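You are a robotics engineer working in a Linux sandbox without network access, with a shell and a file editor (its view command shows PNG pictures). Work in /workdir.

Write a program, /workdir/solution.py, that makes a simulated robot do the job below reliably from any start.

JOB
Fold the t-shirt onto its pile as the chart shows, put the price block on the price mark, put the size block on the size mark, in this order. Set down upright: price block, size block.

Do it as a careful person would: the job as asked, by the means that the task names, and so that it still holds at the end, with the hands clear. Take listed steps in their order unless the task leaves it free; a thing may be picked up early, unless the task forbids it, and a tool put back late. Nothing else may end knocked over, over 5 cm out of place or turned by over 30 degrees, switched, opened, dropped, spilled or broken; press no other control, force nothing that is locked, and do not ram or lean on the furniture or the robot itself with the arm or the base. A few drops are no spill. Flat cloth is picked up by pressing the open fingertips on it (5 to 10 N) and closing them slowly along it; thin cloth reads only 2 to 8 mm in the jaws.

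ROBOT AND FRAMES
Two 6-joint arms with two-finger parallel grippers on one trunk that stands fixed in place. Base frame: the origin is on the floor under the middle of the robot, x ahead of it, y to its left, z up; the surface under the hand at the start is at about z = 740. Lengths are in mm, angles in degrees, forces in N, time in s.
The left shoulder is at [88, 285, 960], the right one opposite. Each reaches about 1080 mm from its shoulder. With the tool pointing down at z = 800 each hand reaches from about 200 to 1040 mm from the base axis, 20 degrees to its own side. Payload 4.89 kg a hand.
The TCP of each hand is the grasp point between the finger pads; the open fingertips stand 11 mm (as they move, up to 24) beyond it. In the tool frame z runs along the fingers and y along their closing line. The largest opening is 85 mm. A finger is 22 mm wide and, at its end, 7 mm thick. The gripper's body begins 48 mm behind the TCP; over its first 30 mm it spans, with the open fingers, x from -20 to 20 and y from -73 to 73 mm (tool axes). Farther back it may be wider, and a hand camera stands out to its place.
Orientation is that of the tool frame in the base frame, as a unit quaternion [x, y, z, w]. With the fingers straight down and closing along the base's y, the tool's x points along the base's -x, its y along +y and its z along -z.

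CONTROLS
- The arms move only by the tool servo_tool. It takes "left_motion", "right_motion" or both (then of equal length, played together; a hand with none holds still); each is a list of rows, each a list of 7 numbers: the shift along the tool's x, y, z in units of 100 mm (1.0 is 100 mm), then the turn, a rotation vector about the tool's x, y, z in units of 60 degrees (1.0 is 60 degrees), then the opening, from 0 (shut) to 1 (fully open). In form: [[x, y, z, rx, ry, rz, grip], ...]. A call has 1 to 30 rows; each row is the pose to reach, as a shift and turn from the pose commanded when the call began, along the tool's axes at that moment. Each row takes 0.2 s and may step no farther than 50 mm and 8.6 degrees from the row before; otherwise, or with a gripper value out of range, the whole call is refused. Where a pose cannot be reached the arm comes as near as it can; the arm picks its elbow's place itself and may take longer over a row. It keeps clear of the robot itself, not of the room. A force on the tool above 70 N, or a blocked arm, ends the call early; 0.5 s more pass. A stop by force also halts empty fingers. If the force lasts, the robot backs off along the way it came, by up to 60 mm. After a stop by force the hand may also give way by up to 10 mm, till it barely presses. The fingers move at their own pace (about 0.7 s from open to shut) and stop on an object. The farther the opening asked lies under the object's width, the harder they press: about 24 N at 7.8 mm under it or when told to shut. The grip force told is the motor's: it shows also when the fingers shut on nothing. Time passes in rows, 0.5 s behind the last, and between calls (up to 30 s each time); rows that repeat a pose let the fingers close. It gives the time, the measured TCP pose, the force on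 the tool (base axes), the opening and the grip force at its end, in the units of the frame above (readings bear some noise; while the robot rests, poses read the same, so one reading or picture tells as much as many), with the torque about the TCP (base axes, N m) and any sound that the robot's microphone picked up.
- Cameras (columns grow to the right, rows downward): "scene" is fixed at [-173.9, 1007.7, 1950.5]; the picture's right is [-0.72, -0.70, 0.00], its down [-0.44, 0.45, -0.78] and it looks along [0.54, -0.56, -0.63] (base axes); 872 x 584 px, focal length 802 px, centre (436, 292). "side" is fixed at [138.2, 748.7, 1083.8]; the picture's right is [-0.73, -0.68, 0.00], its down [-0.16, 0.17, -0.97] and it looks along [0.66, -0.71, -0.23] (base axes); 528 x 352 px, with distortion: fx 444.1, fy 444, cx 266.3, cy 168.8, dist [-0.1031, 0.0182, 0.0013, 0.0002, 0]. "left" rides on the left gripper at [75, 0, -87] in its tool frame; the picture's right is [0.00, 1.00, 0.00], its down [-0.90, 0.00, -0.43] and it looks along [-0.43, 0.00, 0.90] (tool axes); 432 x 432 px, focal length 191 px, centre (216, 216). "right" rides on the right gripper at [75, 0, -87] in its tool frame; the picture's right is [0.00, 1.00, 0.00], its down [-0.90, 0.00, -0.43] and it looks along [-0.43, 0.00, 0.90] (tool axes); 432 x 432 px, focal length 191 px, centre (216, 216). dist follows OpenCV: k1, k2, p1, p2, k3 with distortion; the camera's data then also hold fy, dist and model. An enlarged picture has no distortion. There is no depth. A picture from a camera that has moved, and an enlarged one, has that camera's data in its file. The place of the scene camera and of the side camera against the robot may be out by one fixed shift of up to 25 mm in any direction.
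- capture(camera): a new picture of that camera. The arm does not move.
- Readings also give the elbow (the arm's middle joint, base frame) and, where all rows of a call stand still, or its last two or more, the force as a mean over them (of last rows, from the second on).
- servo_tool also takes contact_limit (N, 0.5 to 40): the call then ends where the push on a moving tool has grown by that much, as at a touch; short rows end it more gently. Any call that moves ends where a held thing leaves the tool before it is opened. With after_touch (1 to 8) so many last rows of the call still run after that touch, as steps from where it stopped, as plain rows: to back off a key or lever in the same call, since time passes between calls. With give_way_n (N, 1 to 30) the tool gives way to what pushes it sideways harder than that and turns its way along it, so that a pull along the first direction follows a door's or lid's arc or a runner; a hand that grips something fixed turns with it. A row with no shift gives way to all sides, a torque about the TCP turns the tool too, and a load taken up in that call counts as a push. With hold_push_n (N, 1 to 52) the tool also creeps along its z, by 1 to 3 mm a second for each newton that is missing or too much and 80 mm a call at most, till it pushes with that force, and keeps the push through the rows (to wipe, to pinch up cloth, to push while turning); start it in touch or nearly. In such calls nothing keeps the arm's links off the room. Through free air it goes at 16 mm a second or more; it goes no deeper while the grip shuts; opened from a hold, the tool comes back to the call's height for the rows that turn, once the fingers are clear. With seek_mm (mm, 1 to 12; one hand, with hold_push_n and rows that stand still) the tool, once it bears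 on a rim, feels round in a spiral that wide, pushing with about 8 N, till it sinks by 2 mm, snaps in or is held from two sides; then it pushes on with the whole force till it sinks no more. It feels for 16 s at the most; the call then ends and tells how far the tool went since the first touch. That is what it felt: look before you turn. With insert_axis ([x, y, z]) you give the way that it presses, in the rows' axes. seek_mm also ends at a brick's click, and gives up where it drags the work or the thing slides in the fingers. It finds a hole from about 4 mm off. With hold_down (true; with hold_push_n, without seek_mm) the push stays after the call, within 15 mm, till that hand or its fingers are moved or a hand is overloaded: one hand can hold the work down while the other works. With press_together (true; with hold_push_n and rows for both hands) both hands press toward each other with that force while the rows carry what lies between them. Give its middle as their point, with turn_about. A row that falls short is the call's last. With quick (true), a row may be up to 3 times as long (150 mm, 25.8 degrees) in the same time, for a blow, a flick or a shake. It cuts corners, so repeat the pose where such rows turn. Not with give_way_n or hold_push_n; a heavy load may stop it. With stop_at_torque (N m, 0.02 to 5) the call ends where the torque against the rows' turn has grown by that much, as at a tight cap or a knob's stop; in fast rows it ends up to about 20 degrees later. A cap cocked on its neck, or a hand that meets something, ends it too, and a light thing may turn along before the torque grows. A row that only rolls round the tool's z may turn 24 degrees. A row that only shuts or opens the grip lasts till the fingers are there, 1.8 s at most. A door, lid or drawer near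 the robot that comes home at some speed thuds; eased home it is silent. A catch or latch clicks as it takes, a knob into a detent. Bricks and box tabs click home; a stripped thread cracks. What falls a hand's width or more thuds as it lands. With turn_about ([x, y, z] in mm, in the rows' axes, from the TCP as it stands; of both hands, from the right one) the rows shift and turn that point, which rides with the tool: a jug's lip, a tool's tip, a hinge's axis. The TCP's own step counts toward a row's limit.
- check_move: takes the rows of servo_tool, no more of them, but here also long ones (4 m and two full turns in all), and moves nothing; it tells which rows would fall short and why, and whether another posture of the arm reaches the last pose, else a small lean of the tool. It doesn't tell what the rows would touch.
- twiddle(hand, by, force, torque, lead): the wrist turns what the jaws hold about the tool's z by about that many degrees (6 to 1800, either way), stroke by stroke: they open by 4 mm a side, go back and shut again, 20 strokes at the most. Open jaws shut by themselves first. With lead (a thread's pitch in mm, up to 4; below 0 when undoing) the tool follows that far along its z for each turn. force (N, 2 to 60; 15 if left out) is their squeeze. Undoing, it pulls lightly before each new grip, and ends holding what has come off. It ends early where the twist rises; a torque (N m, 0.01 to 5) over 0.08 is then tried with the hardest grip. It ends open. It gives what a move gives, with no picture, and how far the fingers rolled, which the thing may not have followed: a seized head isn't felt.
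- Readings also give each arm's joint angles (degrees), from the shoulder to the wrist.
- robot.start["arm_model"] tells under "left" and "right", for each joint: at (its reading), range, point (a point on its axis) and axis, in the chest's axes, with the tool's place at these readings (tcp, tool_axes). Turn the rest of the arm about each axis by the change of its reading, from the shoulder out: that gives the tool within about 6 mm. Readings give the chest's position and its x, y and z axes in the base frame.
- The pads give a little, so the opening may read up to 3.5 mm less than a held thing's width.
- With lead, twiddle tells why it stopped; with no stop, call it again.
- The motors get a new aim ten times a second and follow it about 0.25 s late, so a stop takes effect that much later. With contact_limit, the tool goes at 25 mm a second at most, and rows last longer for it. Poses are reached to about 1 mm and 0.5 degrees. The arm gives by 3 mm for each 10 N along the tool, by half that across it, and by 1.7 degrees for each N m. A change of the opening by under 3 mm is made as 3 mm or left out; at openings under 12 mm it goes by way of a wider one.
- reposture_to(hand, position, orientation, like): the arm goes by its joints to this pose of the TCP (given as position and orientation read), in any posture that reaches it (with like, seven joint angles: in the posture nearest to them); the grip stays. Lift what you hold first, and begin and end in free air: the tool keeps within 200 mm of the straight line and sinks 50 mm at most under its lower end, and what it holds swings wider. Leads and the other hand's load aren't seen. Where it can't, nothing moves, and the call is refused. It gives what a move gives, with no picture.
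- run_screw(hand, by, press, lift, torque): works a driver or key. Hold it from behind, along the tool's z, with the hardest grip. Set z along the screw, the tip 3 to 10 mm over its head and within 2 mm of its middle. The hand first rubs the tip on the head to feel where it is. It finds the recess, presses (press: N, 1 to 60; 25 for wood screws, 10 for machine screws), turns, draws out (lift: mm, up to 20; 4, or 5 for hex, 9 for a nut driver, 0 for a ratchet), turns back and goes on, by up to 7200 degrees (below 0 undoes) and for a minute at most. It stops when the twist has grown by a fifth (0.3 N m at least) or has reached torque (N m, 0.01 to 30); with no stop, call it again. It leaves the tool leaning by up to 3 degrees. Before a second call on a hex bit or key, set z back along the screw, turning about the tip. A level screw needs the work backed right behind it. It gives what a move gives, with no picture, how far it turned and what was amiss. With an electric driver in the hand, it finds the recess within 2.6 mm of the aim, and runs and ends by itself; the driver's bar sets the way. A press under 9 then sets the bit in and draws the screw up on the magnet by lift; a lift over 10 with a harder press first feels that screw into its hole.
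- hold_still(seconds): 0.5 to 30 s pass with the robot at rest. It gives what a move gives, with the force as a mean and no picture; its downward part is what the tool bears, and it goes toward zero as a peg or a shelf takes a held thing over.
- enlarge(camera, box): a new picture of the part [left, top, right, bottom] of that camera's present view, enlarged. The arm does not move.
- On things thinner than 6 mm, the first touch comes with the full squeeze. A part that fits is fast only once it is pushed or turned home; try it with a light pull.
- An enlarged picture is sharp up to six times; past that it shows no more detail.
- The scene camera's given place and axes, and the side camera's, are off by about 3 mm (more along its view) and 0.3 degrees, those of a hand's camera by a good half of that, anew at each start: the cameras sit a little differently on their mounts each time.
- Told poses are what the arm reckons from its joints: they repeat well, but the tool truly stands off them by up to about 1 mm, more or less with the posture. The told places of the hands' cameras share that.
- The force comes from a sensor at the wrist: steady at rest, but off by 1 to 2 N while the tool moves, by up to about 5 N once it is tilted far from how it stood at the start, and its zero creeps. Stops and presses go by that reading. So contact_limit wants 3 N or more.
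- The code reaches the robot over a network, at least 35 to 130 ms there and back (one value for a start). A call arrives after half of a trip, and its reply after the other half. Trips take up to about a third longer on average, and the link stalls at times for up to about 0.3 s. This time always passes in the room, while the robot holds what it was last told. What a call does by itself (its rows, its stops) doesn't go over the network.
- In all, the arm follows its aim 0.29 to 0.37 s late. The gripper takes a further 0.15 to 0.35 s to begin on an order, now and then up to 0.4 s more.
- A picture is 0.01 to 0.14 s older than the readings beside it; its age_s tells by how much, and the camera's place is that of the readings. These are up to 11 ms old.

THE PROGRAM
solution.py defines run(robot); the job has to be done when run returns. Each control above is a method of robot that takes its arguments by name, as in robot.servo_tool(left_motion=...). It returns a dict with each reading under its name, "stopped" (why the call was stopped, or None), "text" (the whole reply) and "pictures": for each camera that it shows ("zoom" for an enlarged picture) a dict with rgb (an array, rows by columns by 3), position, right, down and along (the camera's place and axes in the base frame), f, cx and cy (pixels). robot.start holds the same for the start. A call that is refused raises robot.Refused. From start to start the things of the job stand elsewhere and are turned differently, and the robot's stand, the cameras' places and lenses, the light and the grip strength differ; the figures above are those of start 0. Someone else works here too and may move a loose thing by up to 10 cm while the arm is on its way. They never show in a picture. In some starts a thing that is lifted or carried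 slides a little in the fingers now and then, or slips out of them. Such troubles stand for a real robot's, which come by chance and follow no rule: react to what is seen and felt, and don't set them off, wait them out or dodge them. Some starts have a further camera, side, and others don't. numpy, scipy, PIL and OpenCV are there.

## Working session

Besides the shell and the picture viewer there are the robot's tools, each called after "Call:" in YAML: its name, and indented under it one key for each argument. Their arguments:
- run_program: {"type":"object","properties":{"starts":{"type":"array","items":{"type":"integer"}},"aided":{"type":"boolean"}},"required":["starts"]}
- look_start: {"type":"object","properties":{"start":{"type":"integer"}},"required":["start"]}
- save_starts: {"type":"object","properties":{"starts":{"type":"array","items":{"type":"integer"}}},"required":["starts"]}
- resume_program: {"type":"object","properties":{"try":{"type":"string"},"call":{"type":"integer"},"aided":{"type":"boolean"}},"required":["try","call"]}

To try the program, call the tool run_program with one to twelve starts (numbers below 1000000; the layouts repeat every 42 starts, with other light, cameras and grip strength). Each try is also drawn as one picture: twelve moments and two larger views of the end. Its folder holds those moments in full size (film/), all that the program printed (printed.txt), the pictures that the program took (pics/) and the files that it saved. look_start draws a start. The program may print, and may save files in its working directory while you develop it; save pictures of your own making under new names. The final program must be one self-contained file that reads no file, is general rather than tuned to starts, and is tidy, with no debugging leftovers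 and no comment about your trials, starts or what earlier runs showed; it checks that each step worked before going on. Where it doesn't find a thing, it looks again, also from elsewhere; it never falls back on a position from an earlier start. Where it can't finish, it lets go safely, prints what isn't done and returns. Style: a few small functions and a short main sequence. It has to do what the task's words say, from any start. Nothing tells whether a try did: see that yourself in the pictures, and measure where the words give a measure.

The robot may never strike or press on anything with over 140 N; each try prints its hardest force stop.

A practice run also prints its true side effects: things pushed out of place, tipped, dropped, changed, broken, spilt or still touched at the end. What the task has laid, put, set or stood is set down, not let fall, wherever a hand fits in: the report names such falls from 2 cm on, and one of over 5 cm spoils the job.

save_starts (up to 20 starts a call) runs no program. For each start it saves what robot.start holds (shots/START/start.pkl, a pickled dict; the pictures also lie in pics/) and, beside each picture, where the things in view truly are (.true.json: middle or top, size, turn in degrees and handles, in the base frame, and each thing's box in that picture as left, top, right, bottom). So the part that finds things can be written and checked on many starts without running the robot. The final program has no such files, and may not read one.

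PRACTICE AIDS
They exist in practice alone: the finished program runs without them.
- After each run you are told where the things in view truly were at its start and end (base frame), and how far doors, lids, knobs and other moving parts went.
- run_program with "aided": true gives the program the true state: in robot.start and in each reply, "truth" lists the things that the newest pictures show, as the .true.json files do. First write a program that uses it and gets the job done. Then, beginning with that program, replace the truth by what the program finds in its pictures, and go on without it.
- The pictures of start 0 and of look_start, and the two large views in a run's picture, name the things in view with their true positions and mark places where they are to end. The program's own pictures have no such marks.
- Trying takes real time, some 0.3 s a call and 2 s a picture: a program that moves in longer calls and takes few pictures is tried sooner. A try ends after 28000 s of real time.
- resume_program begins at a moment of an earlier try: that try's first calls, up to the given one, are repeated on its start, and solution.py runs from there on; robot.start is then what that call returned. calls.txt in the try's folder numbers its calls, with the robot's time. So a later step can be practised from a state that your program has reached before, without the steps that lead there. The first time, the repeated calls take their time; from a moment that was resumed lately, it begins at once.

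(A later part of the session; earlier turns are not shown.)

View /workdir/dev/sheet.png

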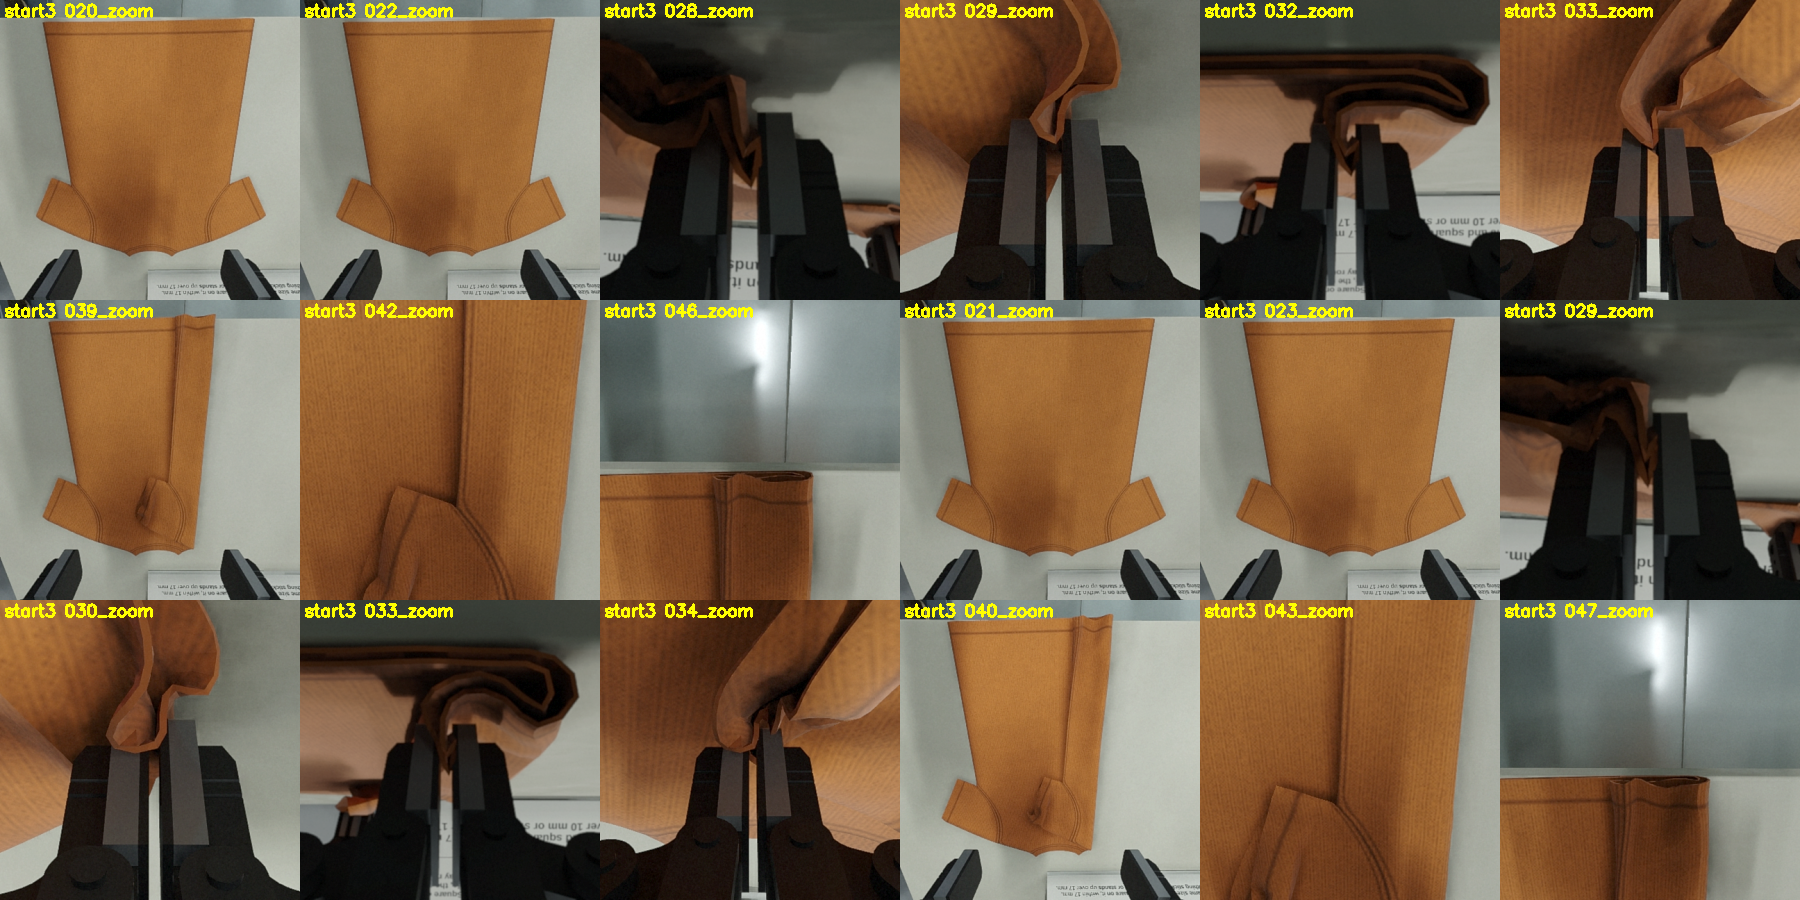

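```bash
cd /workdir && cat dev/mk.sh && cat src/a_head.py src/b_vision.py
```

```text
#!/bin/bash
# mk.sh [extra files in dev]  -> solution.py
cd /workdir; cat src/[a-f]_*.py > solution.py
for f in "$@"; do cat dev/$f >> solution.py; done
"""Fold a t-shirt onto its pile as the chart shows, then set the price and size blocks on their marks.

Lengths are in mm, angles in degrees and forces in N. A height called z counts from the table top.
"""
from collections import namedtuple
from contextlib import contextmanager

import cv2
import numpy as np
from scipy import ndimage, optimize
from scipy.spatial.transform import Rotation

TABLE = 740.0
X, Y, UP = np.eye(3)
ARM_BASE = {"left": (60, 420), "right": (60, -420)}
PARKING = {"left": (560, 170, 1000), "right": (600, -520, 1000)}
OPEN, HOLD = 85.0, 0.0
TRIES = 5

# The flat shirt's left half as (distance from the hem, distance from the middle).
HALF_SHIRT = [(0, 0), (0, 164), (261, 167), (248, 204), (336, 259), (344, 252), (398, 160),
              (434, 68), (446, 53), (433, 20), (431, 0)]
# The same for a folded shirt, from its centre.
HALF_FOLDED = [(-112, 0), (-110, 60), (-105, 80), (-92, 85), (0, 88), (87, 90), (97, 62), (109, 49),
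               (99, 22), (96, 0)]
PILE = (224, 182, 62)
HALF_WIDTH = 90
BLOCK = (55, 28, 34)
MARK = (62, 84)
COLOUR = {"price": "yellow", "size": "blue"}

# Plan views have one pixel a millimetre, with rows along x and columns along y.
PLAN_CORNER, PLAN_SIZE = np.array([480, -900]), (720, 1500)

Pose = namedtuple("Pose", "position rotation opening")
# Where a side is pinched: the point of the edge, the edge's direction, how far in the inner pad
# stands, the tool's tilt, and the distance from the shirt's middle of the line that it swings round.
Hold = namedtuple("Hold", "edge yaw depth tilt crease")
LEFT_HEM, LEFT_SLEEVE = Hold((14, 167), 0, 26, 47, 97), Hold((341, 261), -13, 32, 22, 101)
RIGHT_HEM, RIGHT_SLEEVE = Hold((22, 167), 0, 26, 25, 97), Hold((349, 248), -35, 28, 0, 105)
TURN_SPOTS = {"left": (30, 68, 35), "right": (330, -150, 20)}


class Unfinished(Exception):
    """A step could not be done."""


class Mishap(Unfinished):
    """A move went wrong; the step may be tried again."""


# ---------------------------------------------------------------- geometry

def turn(axis, angle):
    return Rotation.from_rotvec(np.asarray(axis) * angle, degrees=True).as_matrix()


def wrapped(angle):
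    return (angle + 180) % 360 - 180


class Frame:
    """A place and heading on the table. Called with (along, to the left, z), it gives that point."""

    def __init__(self, origin, yaw=0.0):
        self.origin, self.yaw = np.array([origin[0], origin[1], TABLE]), float(yaw)
        self.axes = turn(UP, yaw)

    def __call__(self, along, left=0.0, z=0.0):
        return self.origin + self.axes @ (along, left, z)

    def moved(self, along, left=0.0, yaw=0.0):
        return Frame(self(along, left), self.yaw + yaw)

    def to_base(self, points):
        return np.asarray(points) @ self.axes[:2, :2].T + self.origin[:2]

    def to_local(self, points):
        return (np.asarray(points)[..., :2] - self.origin[:2]) @ self.axes[:2, :2]


def trace(corners, step=4):
    """Evenly spaced points along a line through the corners."""
    corners = np.array(corners, float)
    run = np.r_[0, np.cumsum(np.linalg.norm(np.diff(corners, axis=0), axis=1))]
    return np.column_stack([np.interp(np.arange(0, run[-1], step), run, c) for c in corners.T])


def rectangle(length, width, step=4):
    return trace(np.array([(1, 1), (1, -1), (-1, -1), (-1, 1), (1, 1)]) * (length / 2, width / 2), step)


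def mirrored(half):
    return trace(half + [(along, -left) for along, left in half[::-1]])


SHIRT, FOLDED = mirrored(HALF_SHIRT), mirrored(HALF_FOLDED)


# ---------------------------------------------------------------- reading pictures

def plan_view(picture, z=0.0):
    """The picture laid onto the level plane at height z, balanced so that the table is white."""
    rgb = cv2.GaussianBlur(picture["rgb"].astype(np.float32), (0, 0), 0.7) + 2
    lens = [[picture["f"], 0, picture["cx"] - 0.5], [0, picture["f"], picture["cy"] - 0.5], [0, 0, 1]]
    axes = np.array([picture["right"], picture["down"], picture["along"]])
    corner = np.array([*PLAN_CORNER, TABLE + z]) - picture["position"]
    plan = cv2.warpPerspective(rgb, lens @ axes @ np.column_stack([Y, X, corner]), PLAN_SIZE[::-1],
                               flags=cv2.INTER_LINEAR | cv2.WARP_INVERSE_MAP)
    sample = plan[::6, ::6].reshape(-1, 3)
    pale = sample[(np.ptp(sample, axis=1) < 0.3 * sample.mean(axis=1)) & (sample.min(axis=1) > 50)]
    return plan / (np.median(pale, axis=0) if len(pale) > 50 else 160)


def coloured(plan, colour, strength=0.27):
    red, green, blue = np.moveaxis(plan, 2, 0)
    if colour == "orange":
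        return (red - blue > strength * (red + blue)) & (green < 0.82 * red) & (red > 0.12)
    if colour == "yellow":
        return (green - blue > strength * (green + blue)) & (green > 0.88 * red) & (green > 0.15)
    return (blue - red > strength * (blue + red)) & (blue > 1.1 * green) & (blue > 0.2)


def morph(mask, operation, size):
    disc = cv2.getStructuringElement(cv2.MORPH_ELLIPSE, (size, size))
    return cv2.morphologyEx(mask.astype(np.uint8), operation, disc).astype(bool)


def patches(mask, least_area):
    """The outlines, in base x and y, of the mask's larger patches."""
    found = cv2.findContours(mask.astype(np.uint8), cv2.RETR_EXTERNAL, cv2.CHAIN_APPROX_NONE)[0]
    return [c[:, 0, ::-1] + PLAN_CORNER.astype(float) for c in found if cv2.contourArea(c) > least_area]


def filled(outline):
    corners = np.round(outline - PLAN_CORNER)[:, ::-1].astype(np.int32)
    return cv2.fillPoly(np.zeros(PLAN_SIZE, np.uint8), [corners], 1).astype(bool)


def middle(outline):
    return np.argwhere(filled(outline)).mean(axis=0) + PLAN_CORNER


def sample(image, points):
    return ndimage.map_coordinates(image, (points - PLAN_CORNER).T, order=1, mode="nearest")


def cloth_outline(plan, near):
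    """The outline of the orange patch nearest to a point, or None."""
    outlines = patches(morph(coloured(plan, "orange"), cv2.MORPH_OPEN, 7), 15000)
    return min(outlines, key=lambda o: np.linalg.norm(middle(o) - near[:2]), default=None)


def fit_shape(outline, shape, guesses):
    """The frame that lays the shape's points onto the outline, and the share of them that lie on it."""
    inside = filled(outline)
    distance = ndimage.distance_transform_edt(~inside) - ndimage.distance_transform_edt(inside)

    def misses(shift, frame):
        return sample(distance, frame.moved(*shift).to_base(shape))

    fits = []
    for frame in guesses:
        for scale in (20, 3):
            frame = frame.moved(*optimize.least_squares(misses, np.zeros(3), args=(frame,), loss="cauchy",
                                                        f_scale=scale, x_scale=(4, 4, 1)).x)
        fits.append((frame, np.mean(abs(misses((0, 0, 0), frame)) < 10)))
    return max(fits, key=lambda fit: fit[1])


def table_edge(picture):
    """The x of the table's near edge: the colour step that runs right across the picture."""
    plan = plan_view(picture)[:260, ::5]
    usable = ndimage.binary_erosion((plan.min(axis=2) > 0.1) & ~coloured(plan, "orange"), np.ones((27, 1)))
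    step = np.linalg.norm(ndimage.gaussian_filter1d(np.log(plan + 0.05), 3, axis=0, order=1), axis=2)
    return PLAN_CORNER[0] + int(np.argmax(np.percentile(step * usable, 85, axis=1)))


def find_shirt(picture, near, shape=SHIRT, yaw=0.0):
    """The frame at the middle of the hem, and the cloth's outline; None if no such shape shows."""
    outline = cloth_outline(plan_view(picture, 3), near)
    if outline is None:
        return None
    guesses = [Frame(Frame(middle(outline), yaw + off)(-230), yaw + off) for off in (0, -20, 20)]
    frame, share = fit_shape(outline, shape, guesses)
    return (frame, outline) if share > 0.7 else None


def find_band(picture, guess, z):
    """Cloth with folded sides: the frame at the middle of its near end, its length and its width; or None."""
    outline = cloth_outline(plan_view(picture, z), guess(110))
    if outline is None:
        return None
    frame = guess
    for _ in range(3):
        along, left = frame.to_local(outline).T
        across = left - (left.min() + left.max()) / 2
        flank = (along > along.min() + 25) & (along < along.max() - 45)
        sides = [np.polyfit(along[flank & half], left[flank & half], 1) for half in (across > 0, across < 0)]
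        start = np.median(along[(along < along.min() + 25) & (abs(across) < 70)])
        axis = np.mean(sides, axis=0)
        frame = frame.moved(start, np.polyval(axis, start), np.degrees(np.arctan(axis[0])))
    length = along.max() - start
    return frame, length, np.polyval(sides[0] - sides[1], length / 2)


def find_pile(picture):
    """The frame at the pile's centre, heading for its collars, or None."""
    mask = ndimage.binary_fill_holes(morph(coloured(plan_view(picture, PILE[2] - 10), "orange"), cv2.MORPH_CLOSE, 9))
    fits = [fit_shape(outline, FOLDED, [Frame(middle(outline), yaw) for yaw in (0, -25, 25)])
            for outline in patches(morph(mask, cv2.MORPH_OPEN, 15), 30000)]
    frame, share = max(fits, key=lambda fit: fit[1], default=(None, 0))
    return frame if share > 0.65 else None


def find_mark(picture, name):
    """The frame at the centre of a mark, of which a part may be hidden; or None."""
    mask = coloured(plan_view(picture), COLOUR[name], 0.15)
    mask &= ~morph(morph(morph(mask, cv2.MORPH_CLOSE, 9), cv2.MORPH_OPEN, 15), cv2.MORPH_DILATE, 7)
    border = np.pad(np.zeros(np.subtract(MARK, 10), np.float32), 5, constant_values=1)
    score = cv2.GaussianBlur(cv2.filter2D(mask.astype(np.float32), -1, border / border.sum()), (0, 0), 1.5)
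    best = np.unravel_index(np.argmax(score), score.shape)
    return Frame(best + PLAN_CORNER) if score[best] > 0.2 else None


def find_block(picture, name, mark):
    """The block's frame, heading along its long side, or None.

    Its footprint is what its silhouettes at table height and at the height of its top have in common.
    """
    plan = plan_view(picture)
    outer, inner = (filled(mark.to_base(rectangle(*np.add(MARK, grown)))) for grown in (8, -18))
    on_cloth = ndimage.binary_fill_holes(morph(coloured(plan, "orange"), cv2.MORPH_CLOSE, 9))
    mask = coloured(plan, COLOUR[name], 0.2) & ~(outer & ~inner) & ~on_cloth
    camera = np.array(picture["position"])
    for outline in sorted(patches(morph(mask, cv2.MORPH_CLOSE, 17), 500), key=len, reverse=True):
        low = cv2.convexHull(outline.astype(np.float32))
        high = low + (camera[:2] - low) * BLOCK[2] / (camera[2] - TABLE)
        area, shared = cv2.intersectConvexConvex(low, high.astype(np.float32))
        if area > 700:
            centre, size, yaw = cv2.minAreaRect(shared)
            if 44 < max(size) < 68 and 18 < min(size) < 42:
                return Frame(centre, yaw if size[0] > size[1] else yaw + 90)
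    return None
```

```bash
cd /workdir && cat src/c_arms.py src/d_cloth.py
```

```text
# ---------------------------------------------------------------- moving the arms

def tool(yaw=0.0, tilt=0.0, roll=0.0):
    """Fingers down, closing across the heading yaw; tilt points them ahead, roll to the left."""
    return turn(UP, yaw) @ turn(X, roll) @ turn(Y, -tilt) @ np.diag([-1.0, 1.0, -1.0])


def finger_length(opening):
    """How far the fingertips stand beyond the TCP."""
    return 11 + 57 * (np.sqrt(1 - (opening / 114 - 0.103) ** 2) - 0.766)


def tips_at(point, rotation, opening=0.0):
    """The pose that brings the lowest edge of the fingertips to a point."""
    lean = np.clip(rotation[2, 0] / 0.14, -1, 1)
    rise = (opening / 2 + 7) * abs(rotation[2, 1]) + 11 * (abs(rotation[2, 0]) - lean * rotation[2, 0])
    return Pose(point + rotation @ (11 * lean, 0, -finger_length(opening)) + rise * UP, rotation, opening)


def shifted(pose, shift, opening=None):
    return Pose(pose.position + shift, pose.rotation, pose.opening if opening is None else opening)


def between(start, end, share):
    swing = Rotation.from_matrix(end.rotation @ start.rotation.T).as_rotvec(degrees=True)
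    return Pose(start.position + share * (end.position - start.position), turn(swing, share) @ start.rotation,
                start.opening + share * (end.opening - start.opening))


def as_row(start, end):
    swing = Rotation.from_matrix(start.rotation.T @ end.rotation).as_rotvec(degrees=True)
    shift = start.rotation.T @ (end.position - start.position)
    return [float(v) for v in (*shift / 100, *swing / 60, np.clip(end.opening / OPEN, 0, 1))]


def row_count(start, end, step):
    row = np.array(as_row(start, end))
    return int(np.ceil(max(1, np.linalg.norm(row[:3]) * 100 / step, np.linalg.norm(row[3:6]) * 60 / 8.3)))


class Arms:
    """Both arms, moved through poses given in the base frame."""

    def __init__(self, robot):
        self.robot, self.reading = robot, robot.start
        self.pose = {hand: self.measured(hand, OPEN) for hand in ARM_BASE}

    def measured(self, hand, opening):
        rotation = Rotation.from_quat(self.reading[hand + "_orientation"]).as_matrix()
        return Pose(np.array(self.reading[hand + "_position"], float), rotation, opening)

    def grip_width(self, hand):
        return self.reading[hand + "_grip_width"]

    def move(self, ways, step=48, **options):
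        """Take each hand through its list of poses, in step with the other."""
        paths = {hand: [self.pose[hand]] for hand in ways}
        for poses in zip(*ways.values()):
            legs = {hand: (paths[hand][-1], pose) for hand, pose in zip(ways, poses)}
            count = max(row_count(*leg, step) for leg in legs.values())
            for hand, leg in legs.items():
                paths[hand] += [between(*leg, (row + 1) / count) for row in range(count)]
        for first in range(1, len(paths[hand]), 30):
            self.play({hand: path[first:first + 30] for hand, path in paths.items()}, options)

    def play(self, paths, options):
        rows = {hand + "_motion": [as_row(self.pose[hand], pose) for pose in path] for hand, path in paths.items()}
        self.reading = self.robot.servo_tool(**rows, **options)
        stopped = self.reading["stopped"]
        for hand, path in paths.items():
            reached = self.measured(hand, path[-1].opening)
            fell_short = (np.linalg.norm(reached.position - path[-1].position) > 1.5
                          and np.linalg.norm(self.reading[hand + "_contact_force"]) < 4)
            self.pose[hand] = reached if stopped or fell_short or "hold_push_n" in options else path[-1]
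        if stopped and "contact_limit" not in options:
            raise Mishap(stopped)

    def shift(self, hands, shift, opening=None, **options):
        self.move({hand: [shifted(self.pose[hand], shift, opening)] for hand in hands}, **options)

    def press(self, hands):
        self.move({hand: [self.pose[hand]] * 5 for hand in hands}, hold_push_n=8)

    def approach(self, ways):
        """Move, and make sure that the hands got there."""
        self.move(ways)
        if not all(self.is_at(hand, way[-1]) for hand, way in ways.items()):
            raise Mishap("a hand could not reach its place")

    def is_at(self, hand, pose):
        return np.linalg.norm(self.pose[hand].position - pose.position) < 6

    def let_go(self):
        """Open the fingers a little where they are, and take the hands up."""
        loose = {hand: shifted(pose, 0, min(OPEN, self.grip_width(hand) + 22)) for hand, pose in self.pose.items()}
        self.move({hand: [pose] * 3 + [shifted(pose, 60 * UP)] for hand, pose in loose.items()})

    def make_way(self, hand, pose):
        """Take one hand to a pose and park the other, in whichever order the arms get past each other."""
        other = "right" if hand == "left" else "left"
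        for mover, goal in [(other, Pose(np.array(PARKING[other], float), tool(), OPEN)), (hand, pose)] * 2:
            if not self.is_at(mover, goal):
                self.move({mover: [goal]})

    def look(self, hand, point, height=330):
        """A picture from above a point."""
        offset = np.array(point[:2]) - (10, 0) - ARM_BASE[hand]
        place = ARM_BASE[hand] + offset * min(1, 790 / np.linalg.norm(offset))
        self.make_way(hand, Pose(np.array([*place, TABLE + height]), tool(), OPEN))
        return self.picture(hand)

    def picture(self, camera):
        return self.robot.capture(camera=camera)["pictures"][camera]

    def find(self, what, finder, hand, point, height=330):
        """What the finder makes of a look at the point, or else of looks from elsewhere."""
        for dx, dy, dz in ((0, 0, 0), (-50, 70, 30), (50, -70, 30), (-60, -130, 60), (0, 150, 60)):
            found = finder(self.look(hand, (point[0] + dx, point[1] + dy), height + dz))
            if found is not None:
                return found
        raise Unfinished(f"{what} is not to be seen")


@contextmanager
def recovering(arms):
    """After a mishap, let go and carry on; the caller looks at what came of it."""
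    try:
        yield
    except Mishap:
        arms.let_go()


# ---------------------------------------------------------------- handling cloth

def slide(arms, frames, spots):
    """Press on the cloth with shut fingers and slide it through the frames. spots: hand -> (along, left, tilt)."""
    def pose(hand, frame, z=0.0):
        along, left, tilt = spots[hand]
        point = frame(along, left, z)
        dx, dy = point[:2] - ARM_BASE[hand]
        return tips_at(point, tool(np.degrees(np.arctan2(dy, dx)), tilt))

    arms.approach({hand: [pose(hand, frames[0], z) for z in (50, 3)] for hand in spots})
    arms.press(spots)
    offset = {hand: arms.pose[hand].position - pose(hand, frames[0]).position for hand in spots}
    arms.move({hand: [shifted(pose(hand, frame), offset[hand]) for frame in frames[1:]] for hand in spots}, step=20)
    arms.shift(spots, 60 * UP)


def pinch(arms, grips, opening):
    """Pinch up an edge: the inner pad stays on the cloth while the outer one scrapes in over the edge.

    grips: hand -> (place of the inner pad, yaw, tilt, +1 or -1 for an edge to the tool's left or right).
    """
    outward = {hand: side * turn(UP, yaw) @ Y for hand, (_, yaw, _, side) in grips.items()}
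    arms.approach({hand: [tips_at(point + outward[hand] * opening / 2 + z * UP, tool(yaw, tilt, -3 * side), opening)
                          for z in (40, 2)] for hand, (point, yaw, tilt, side) in grips.items()})
    arms.press(grips)
    closing = ((0.15, 0.75), (0.4, 0.5), (0.7, 0), (1, 0), (1, 0), (1, 0))
    arms.move({hand: [shifted(arms.pose[hand], -outward[hand] * gone * opening / 2, max(HOLD, left * opening))
                      for gone, left in closing] for hand in grips}, hold_push_n=8)
    arms.shift(grips, 9 * UP)
    if min(arms.grip_width(hand) for hand in grips) < 0.6:
        raise Mishap("the fingers closed beside the cloth")


def release(arms, ends):
    """Open the fingers and comb the pinched edge out flat. ends: hand -> (place, rotation, way to comb)."""
    strokes = ((0, 0), (4, 0), (10, 0), (12, 0), (20, 0), (30, 15), (30, 60))
    arms.move({hand: [tips_at(point + way * ahead + z * UP, rotation, 24) for ahead, z in strokes]
               for hand, (point, rotation, way) in ends.items()})


def fold_side(arms, shirt, outline, side, holds):
    """Fold one side and its sleeve in. holds: hand -> Hold, as for the shirt's left side."""
    grips, arcs, ends = {}, {}, {}
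    for hand, hold in holds.items():
        outward = (turn(UP, hold.yaw) @ Y)[:2]
        rim = shirt.to_local(outline) * (1, side) - hold.edge
        ahead = rim[(abs(rim @ (outward[1], -outward[0])) < 8) & (abs(rim @ outward) < 60)] @ outward
        along, left = hold.edge + (max(ahead, default=0) - hold.depth) * outward
        radius = left - hold.crease
        grips[hand] = shirt(along, side * left), shirt.yaw + side * hold.yaw, hold.tilt, side
        arcs[hand] = []
        for share in np.linspace(0, 1, 17)[1:]:
            yaw = shirt.yaw + side * hold.yaw * (1 - 2 * share)
            point = shirt(along, side * (hold.crease + radius * np.cos(share * np.pi)),
                          6 + 6 * share + 0.8 * radius * np.sin(share * np.pi))
            arcs[hand].append(tips_at(point, tool(yaw, hold.tilt), HOLD))
        ends[hand] = point, tool(yaw, hold.tilt), -side * turn(UP, yaw) @ Y
    pinch(arms, grips, 38)
    arms.move(arcs)
    release(arms, ends)


def crease_line(shirt, outline, side):
    """How far the cloth reaches to one side of the shirt's middle, at the hem and at the sleeve."""
    along, left = shirt.to_local(outline).T
    return np.array([np.max(side * left[abs(along - at) < 30], initial=0) for at in (50, 350)])


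def see_shirt(arms, guess, shape):
    return arms.find("the t-shirt", lambda picture: find_shirt(picture, guess(220), shape, guess.yaw),
                     "right", guess(220))


def see_band(arms, guess, length, z):
    return arms.find("the t-shirt", lambda picture: find_band(picture, guess, z), "right", guess(length / 2))


def sweep(start, goal):
    """Frames that take the shirt from start to goal, its right hem corner swinging wide of the pile."""
    corner, frames = np.array([0, -167, 0]), []
    bulge = 40 * abs(goal.yaw - start.yaw) / 75
    for share in np.linspace(0, 1, 9):
        place = start(*corner) * (1 - share) + goal(*corner) * share - bulge * np.sin(np.pi * share) * X
        frames.append(Frame(place, start.yaw + share * (goal.yaw - start.yaw)).moved(0, -corner[1]))
    return frames


def is_at(frame, goal, distance=15, angle=5):
    return np.linalg.norm(frame.origin - goal.origin) < distance and abs(frame.yaw - goal.yaw) < angle


def fold_left_side(arms, edge, clear_y):
    """Draw the shirt within reach and fold its left side in; gives its frame and the crease."""
    goal = Frame((min(edge + 3, 607), min(-400, clear_y - 315)))
    shirt, outline = see_shirt(arms, Frame((edge + 30, -300)), SHIRT)
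    for _ in range(TRIES):
        crease = crease_line(shirt, outline, 1)
        if max(crease) < HALF_WIDTH + 25:
            return shirt, outline
        with recovering(arms):
            if not is_at(shirt, goal):
                slide(arms, [shirt, goal], {"left": (50, 30, 35), "right": (310, -150, 20)})
            else:
                on_table = max(14, edge + 14 - shirt(0, 167)[0])
                fold_side(arms, shirt, outline, 1, {"left": LEFT_HEM._replace(edge=(on_table, 167)), "right": LEFT_SLEEVE})
        shirt, outline = see_shirt(arms, goal, SHIRT[SHIRT[:, 1] < 60])
    raise Unfinished("the left side would not fold")


def fold_right_side(arms, shirt, outline, edge, clear_y):
    """Turn the shirt so that its right side lies nearest, and fold that in; gives its frame."""
    goal = Frame((edge + 185, min(-130, clear_y - 70)), -75)
    for _ in range(TRIES):
        if is_at(shirt, goal):
            break
        with recovering(arms):
            slide(arms, sweep(shirt, goal), TURN_SPOTS)
        shirt, outline = see_shirt(arms, goal, SHIRT[SHIRT[:, 1] < 60])
    spare = np.clip(HALF_WIDTH - crease_line(shirt, outline, 1), -8, 8) / 2
    fold_side(arms, shirt, outline, -1, {"left": RIGHT_HEM._replace(crease=RIGHT_HEM.crease + spare[0]),
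                                "right": RIGHT_SLEEVE._replace(crease=RIGHT_SLEEVE.crease + spare[1])})
    return shirt


def collar_end(picture, band):
    """How far along the band its collar lies, or None."""
    outlines = patches(morph(coloured(plan_view(picture, 4), "orange"), cv2.MORPH_OPEN, 7), 3000)
    along, left = band.to_local(np.vstack(outlines or [np.zeros((1, 2))])).T
    return max(along[(abs(left) < 70) & (along > 0)], default=None)


def fold_hem(arms, shirt, edge, clear_y):
    """Bring the hem up to the collar, which the lifted hem first draws within the left hand's reach."""
    goal = Frame((edge + 105, min(-70, clear_y - 60)), -90)
    band, length, _ = see_band(arms, shirt, 440, 6)
    for _ in range(TRIES):
        if is_at(band, goal):
            break
        with recovering(arms):
            slide(arms, [band, goal], {"left": (40, -55, 30), "right": (400, -50, 5)})
        band, length, _ = see_band(arms, goal, 440, 6)
    spots, depth, short = {"left": (-70, 35), "right": (66, 5)}, 26, 22

    def carry(way, rolls):
        arms.move({hand: [tips_at(band(along, left, z), tool(band.yaw + 90, tilt, roll), HOLD)
                          for (along, z), roll in zip(way, rolls)] for hand, (left, tilt) in spots.items()})

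    pinch(arms, {hand: (band(depth, left), band.yaw + 90, tilt, 1) for hand, (left, tilt) in spots.items()}, 38)
    radius = (length - short) / 2 - depth
    end = min(length - short - depth, band.origin[1] + 320)
    top = min(depth + 100, end - 264)
    carry([(depth + (top - depth) * t, 6 + 224 * np.sin(t * np.pi / 2)) for t in np.linspace(0, 1, 9)[1:]], [0] * 8)
    carry([(top + (end - radius - top) * t, 230 - 60 * t * t) for t in np.linspace(0, 1, 6)[1:]], [0] * 5)
    apex, collar = end - radius, collar_end(arms.picture("right"), band)
    if collar is not None and abs(collar - short - depth - end) < 70:
        end = collar - short - depth
    shares = np.linspace(0, 1, 11)[1:]
    carry([(apex + (end - apex) * np.sin(t * np.pi / 2), 20 + 150 * np.cos(t * np.pi / 2) * (1 - 0.3 * t))
           for t in shares], -15 * shares)
    release(arms, {hand: (band(end, left, 20), tool(band.yaw + 90, tilt, -15), band.axes @ X)
                   for hand, (left, tilt) in spots.items()})
    return band.moved(end - radius)


def turn_onto_pile(arms, guess, pile):
    """Lift the folded shirt by its fold, and lay it down face up, collar end first, on the pile."""
    pile = arms.find("the pile", find_pile, "left", pile(40))
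    parcel, length, _ = see_band(arms, guess, PILE[0], 14)
    arms.make_way("left", arms.pose["left"])
    pinch(arms, {"left": (parcel(32), parcel.yaw + 90, 0, 1)}, 48)
    hang, fold = length - 22, pile.moved(-PILE[0] / 2)

    def over_pile(along, z, roll, opening=HOLD):
        rotation = tool(pile.yaw - 90, 0, roll)
        return Pose(fold(along, 0, PILE[2] + z) - rotation[:, 2] * finger_length(opening), rotation, opening)

    shares = np.linspace(0, 1, 9)[1:]
    lift = [tips_at(parcel(32 + 60 * t * t, 0, 6 + (hang + 30) * t), tool(parcel.yaw + 90, 0, -20 * t), HOLD) for t in shares]
    arms.move({"left": lift + [shifted(lift[-1], (PILE[2] + 15) * UP + 60 * Y)]})
    arms.move({"left": [over_pile(235, hang + 30, 45)] * 3}, step=25)
    lay = [over_pile(17 + 218 * (1 - t) - 14 * np.sin(np.pi * t), 14 + (hang - 14) * (1 - t) + 14 * np.sin(np.pi * t),
                     45 + 20 * t) for t in np.linspace(0, 1, 15)]
    arms.move({"left": lay})
    away = ((17, 20), (17, 20), (17, 20), (5, 22), (-15, 28), (-45, 45), (-65, 110))
    arms.move({"left": [over_pile(along, z, 65, 24) for along, z in away]})
    return pile
```

```bash
cd /workdir && cat src/e_blocks.py src/f_main.py; cat dev/hooks.py; ls runs dev
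```

```text
# ---------------------------------------------------------------- handling blocks

def hand_points(pose):
    """Points on the outside of the fingers, the gripper's body and its camera."""
    half, tip = pose.opening / 2, finger_length(pose.opening)
    levels = [(11, half + 7, tip), (11, half + 14, tip - 20), (16, half + 26, -25), (20, half + 32, -48)]
    points = [(x * dx, y * dy, z) for dx, dy, z in levels for x in (-1, 0, 1) for y in (-1, 1)]
    points += [(x, y, -48) for x in (-20, 20) for y in (-25, 0, 25)]
    points += [(x, y, -65) for x in (55, 100) for y in (-22, 22)]
    return pose.position + np.array(points) @ pose.rotation.T


def block_points(block, z=0.0):
    return np.array([block(*point, z) for point in rectangle(*BLOCK[:2], step=13)])


def clearance(points, obstacles):
    """The least distance from the points to the obstacles, which are given as (frame, size)."""
    gaps = [np.column_stack([abs(frame.to_local(points)) - np.divide(size[:2], 2), points[:, 2] - TABLE - size[2]])
            for frame, size in obstacles]
    return min((np.linalg.norm(gap.clip(0), axis=1) + gap.max(axis=1).clip(None, 0)).min() for gap in gaps)


def grasp(block, grip, z=0.0, gap=-OPEN):
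    """The pose round a block, with a gap at each pad. grip: the tool's turn against the block, and its tilt."""
    width = BLOCK[0] if grip[0] % 180 else BLOCK[1]
    rotation = tool(block.yaw + grip[0], grip[1])
    position = block(0, 0, z + 14) - rotation[:, 2] * finger_length(width)
    return Pose(position, rotation, np.clip(width + 2 * gap, 0, OPEN))


def plan_grasp(block, mark, pile, obstacles):
    """The grip, and the place as near the mark's centre as there is room for."""
    def lack(points, room):
        return 4 * max(0, room - clearance(points, obstacles))

    def pick_cost(grip):
        pose = grasp(block, grip, gap=11)
        reach = np.linalg.norm((pose.position - 242 * pose.rotation[:, 2])[:2] - ARM_BASE["left"])
        yaw = abs(wrapped(block.yaw + grip[0]))
        return lack(hand_points(pose), 10) + 4 * max(0, reach - 880) + 4 * max(0, yaw - 140) + yaw / 30 + grip[1] / 4

    def place_cost(grip, place):
        return (lack(hand_points(grasp(place, grip, gap=5)), 4) + lack(block_points(place), 1)
                + np.linalg.norm(place.origin - mark.origin) + abs(wrapped(2 * place.yaw - 180)) / 20
                + abs(place.yaw + grip[0] - wrapped(block.yaw + grip[0])) / 60)

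    grips = {(across, tilt): pick_cost((across, tilt)) for across in (0, 90, 180, 270) for tilt in (10, 30)}
    options = [(grip, Frame(mark(-back, aside), yaw - grip[0])) for grip in grips if grips[grip] < min(grips.values()) + 25
               for yaw in (0, pile.yaw, 90, -90) for back in range(0, 29, 2) for aside in (-12, -6, 0, 6, 12)]
    return min(options, key=lambda option: grips[option[0]] + place_cost(*option))


def plan_route(block, place, grip, obstacles):
    """Poses that carry the block to just over its place, no higher than the obstacles ask."""
    start = Frame(block.origin, wrapped(block.yaw + grip[0]) - grip[0])
    corner = Frame((place.origin[0], block.origin[1]), place.yaw)
    for z in (15, BLOCK[2] + 20, PILE[2] + 60):
        for frames in ([start, place], [start, corner, place]):
            passed = [Frame(a.origin + t * (b.origin - a.origin), a.yaw + t * (b.yaw - a.yaw))
                      for a, b in zip(frames, frames[1:]) for t in np.linspace(0, 1, 10)]
            room = [clearance(np.vstack([block_points(frame, z), hand_points(grasp(frame, grip, z, 0))]), obstacles)
                    for frame in passed]
            if min(room) > min(12, room[0] - 1, room[-1] - 1) or z > PILE[2]:
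                return [grasp(frame, grip, z) for frame in passed[::3]] + [grasp(place, grip, z)]


def see_block(arms, name, mark, near):
    """The block as seen from close above, and the picture that shows it."""
    def finder(picture):
        block = find_block(picture, name, mark)
        return None if block is None else (block, picture)

    block, picture = arms.find(f"the {name} block", finder, "left", near, 300)
    return arms.find(f"the {name} block", finder, "left", block.origin + 50 * X, 200)


def set_block(arms, name, marks, pile):
    """Carry a block to its mark and set it down there."""
    mark, near, place = marks[name], marks["price"](140, 100), None
    for _ in range(TRIES):
        block, picture = see_block(arms, name, mark, near)
        if place is not None and np.linalg.norm(block.origin - place.origin) < 8:
            return
        others = [find_block(picture, other, marks[other]) for other in marks if other != name]
        obstacles = [(pile, (*PILE[:2], PILE[2] + 40))] + [(other, BLOCK) for other in others if other]
        grip, place = plan_grasp(block, mark, pile, obstacles)
        with recovering(arms):
            arms.approach({"left": [grasp(block, grip, z, 11) for z in (120, 0)]})
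            arms.shift(["left"], 0, opening=0)
            if arms.grip_width("left") < 20:
                raise Mishap("the fingers closed beside the block")
            arms.move({"left": plan_route(block, place, grip, obstacles) + [grasp(place, grip, 8)]}, step=30)
            arms.shift(["left"], -14 * UP, step=2, contact_limit=4)
            arms.shift(["left"], 0, opening=arms.grip_width("left") + 11)
            arms.shift(["left"], 120 * UP)
        near = place.origin
    raise Unfinished(f"the {name} block would not stay on its mark")


# ---------------------------------------------------------------- the job

def survey(arms):
    """The table's near edge, the marks and the pile."""
    def finder(picture):
        marks, pile = {name: find_mark(picture, name) for name in COLOUR}, find_pile(picture)
        return (table_edge(picture), marks, pile) if pile and all(marks.values()) else None

    return arms.find("the pile with its marks", finder, "left", (770, 150), 350)


def fold_shirt(arms, edge, pile):
    clear_y = pile.to_base(FOLDED)[:, 1].min() - 5
    shirt, outline = fold_left_side(arms, edge, clear_y)
    shirt = fold_right_side(arms, shirt, outline, edge, clear_y)
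    parcel = fold_hem(arms, shirt, edge, clear_y)
    return turn_onto_pile(arms, parcel, pile)


def run(robot):
    arms = Arms(robot)
    to_do = ["t-shirt", "price block", "size block"]
    try:
        edge, marks, pile = survey(arms)
        pile = fold_shirt(arms, edge, pile)
        to_do.remove("t-shirt")
        for name in ("price", "size"):
            set_block(arms, name, marks, pile)
            to_do.remove(f"{name} block")
    except (Unfinished, robot.Refused) as trouble:
        print(f"Not done: {', '.join(to_do)} ({trouble})")
        arms.let_go()


# ================= development hooks
import time as _time, sys as _sys
np.set_printoptions(precision=1,suppress=True,linewidth=200)
_log=open('log.txt','w'); _N=[0]; _A=[None]; _T0=_time.time()
def log(*a): print(*a,file=_log,flush=True)
def _who():
    f=_sys._getframe(2); n=[]
    while f and len(n)<3:
        if f.f_code.co_name[0] not in '_<' and f.f_code.co_name not in('move','play','shift','call'): n.append(f.f_code.co_name)
        f=f.f_back
    return '<'.join(n[:2])
def _fmt(v):
    if isinstance(v,Frame): return f'F({v.origin[0]:.0f},{v.origin[1]:.0f},{v.yaw:.1f})'
    if isinstance(v,(tuple,list)): return '('+' '.join(_fmt(x) for x in v)+')'
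    if isinstance(v,np.ndarray): return str(v) if v.size<8 else '..'
    if isinstance(v,dict): return '{}'
    if isinstance(v,float): return f'{v:.1f}'
    return str(v)
class _Robot:
    def __init__(s,r): s.r=r; s.start=r.start; s.Refused=r.Refused; s.truth=None
    def __getattr__(s,k):
        def call(**kw):
            r=getattr(s.r,k)(**kw); _N[0]+=1
            if r.get('truth'):
                s.truth=r['truth']
                for t in s.truth:
                    if t['name']=='orange t-shirt' and k=='capture': log('   truth',t['top_z'],np.array(t['own_corners']).astype(int).tolist(),t['neck'])
            if k!='servo_tool': log(f'[{_N[0]}] {k} {kw.get("camera","")}')
            return r
        return call
_play=Arms.play
def _play2(s,paths,options):
    try: _play(s,paths,options)
    finally:
        r=s.reading
        log(f"[{_N[0]}] {_who()} t={r['clock']:.0f}",*[f"| {h[0]} {np.array(r[h+'_position']).round().astype(int)} e{np.array(r[h+'_position'])-p[-1].position} F{np.array(r[h+'_contact_force'])} w{r[h+'_grip_width']} f{r[h+'_finger_force']}" for h,p in paths.items()],r['stopped'] or '')
Arms.play=_play2
def _logged(n):
    f=globals()[n]
    def g(*a,**k):
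        r=f(*a,**k); log('  >',n,_fmt(r)); return r
    globals()[n]=g
for _n in 'find_shirt find_band find_pile find_mark find_block table_edge crease_line collar_end plan_grasp'.split(): _logged(_n)
def _zoom(arms,hand,k=125,row=168): arms.robot.enlarge(camera=hand,box=[216-k,row-k,216+k,row+k])
def _after(n,fn):
    f=globals()[n]
    def g(arms,*a,**k):
        r=f(arms,*a,**k); fn(arms,r); return r
    globals()[n]=g
def _peek(arms,h,P,yaw,dist=320,tilt=42):
    R=tool(yaw,tilt); ax=turn(R[:,1],8)@R@np.array([-.43,0,.9])
    arms.move({h:[Pose(np.array(P)-dist*ax-R@np.array([75,0,-87.]),R,OPEN)]}); _zoom(arms,h,85,185)
def _pileview(arms,pile):
    p=arms.look('left',pile(60),360); _zoom(arms,'left',85,145)
    find_band(p,pile.moved(-112),72); log('  pile fold end',_fmt(pile.moved(-112)))
    _peek(arms,'left',pile(0,0,70),pile.yaw-70); _peek(arms,'left',pile(0,0,70),0)
_after('see_shirt',lambda arms,r:_zoom(arms,'right',140,155))
_after('see_band',lambda arms,r:_zoom(arms,'right',125 if r[1]>300 else 80))
_after('turn_onto_pile',_pileview)
_run=run
def run(robot):
    try: _run(_Robot(robot))
    finally: log('wall',round(_time.time()-_T0))
import pickle as _pk
def _scan(arms,hand,fr,name,half=(135,115),z0=0):
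    "three close pictures for a stereo height map"
    pics=[]; C=fr(0,0,z0+15); H=300 if half[0]<150 else 330
    for dx,dy in((0,-75),(-70,0),(0,75)):
        R=tool(0,0); cam=C+[dx-60,dy,H+60]; arms.make_way(hand,Pose(cam-R@[75,0,-87.],R,OPEN))
        d=np.array([fr(a*half[0],s*half[1],z0+15) for a in(-1,1) for s in(-1,1)])-cam
        zz=d@(R@[-.43,0,.9]); px=np.column_stack([216+191*(d@R[:,1])/zz,216+191*(d@(R@[-.9,0,-.43]))/zz]).clip(0,432)
        pics.append(arms.robot.enlarge(camera=hand,box=[int(v) for v in(*px.min(0),*px.max(0))])['pictures']['zoom'])
    _pk.dump(dict(pics=pics,origin=fr.origin,yaw=fr.yaw,half=half,z0=z0),open(f'scan_{_N[0]:03d}_{name}.pkl','wb'))
_START={(866, -223): 0, (849, -193): 1, (867, -300): 2, (835, -262): 3, (897, -301): 4, (856, -284): 5, (840, -281): 6, (850, -287): 7, (850, -299): 8, (848, -278): 9, (841, -305): 10, (892, -188): 11, (840, -269): 12, (846, -416): 13, (819, -201): 14, (889, -279): 15, (899, -292): 16, (850, -286): 17, (849, -340): 18, (900, -289): 19, (844, -319): 20, (867, -327): 21, (850, -316): 22, (845, -290): 23, (846, -288): 24, (837, -364): 25}
def _shirt(truth): return [t for t in truth if t['name']=='orange t-shirt'][0]
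def _no(robot):
    c=_shirt(robot.start['truth'])['centre']; return _START.get((round(c[0]),round(c[1])))
def _band(arms,guess,length,z):
    r=see_band(arms,guess,length,z); t=_shirt(arms.robot.truth)
    log('  BAND',_fmt(r),'top',t['top_z']-740,'corners',np.column_stack([r[0].to_local(t['own_corners']),np.array(t['own_corners'])[:,2]-740]).round().astype(int).tolist(),'neck',r[0].to_local(t['neck']).round()); return r
dev:
col.py
e1.py
e10.py
e11.py
e12.py
e2.py
e3.py
e4.py
e5.py
e6.py
e7.py
e8.py
e9.py
fake.py
fake2.py
hooks.py
kin.py
layouts.py
lib.py
log.txt
mk.sh
ov0.png
ov18.png
ov9.png
overview.py
rect.py
scan.py
sheet.png
sheet.py
t.png
t1.py
top.py
tv.py
tv2.py
vis.py
x1.py
x2.py
x3.py
x4.py

runs:
002_start0
004_start3
005_start12
005_start3
006_start3
007_start12
007_start3
008_start12
008_start3
008_start5
008_start6
009_start12
009_start3
010_start12
010_start3
010_start5
010_start6
011_start12
011_start3
011_start5
011_start6
012_start12
012_start3
013_start3
014_start3
015_start10
015_start11
015_start13
015_start17
015_start19
015_start2
015_start21
015_start25
015_start4
015_start5
016_start19
016_start3
017_start19
017_start3
018_start3
019_start12
019_start3
019_start4
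019_start6
020_start6
021_start3
022_start3
023_start3
```

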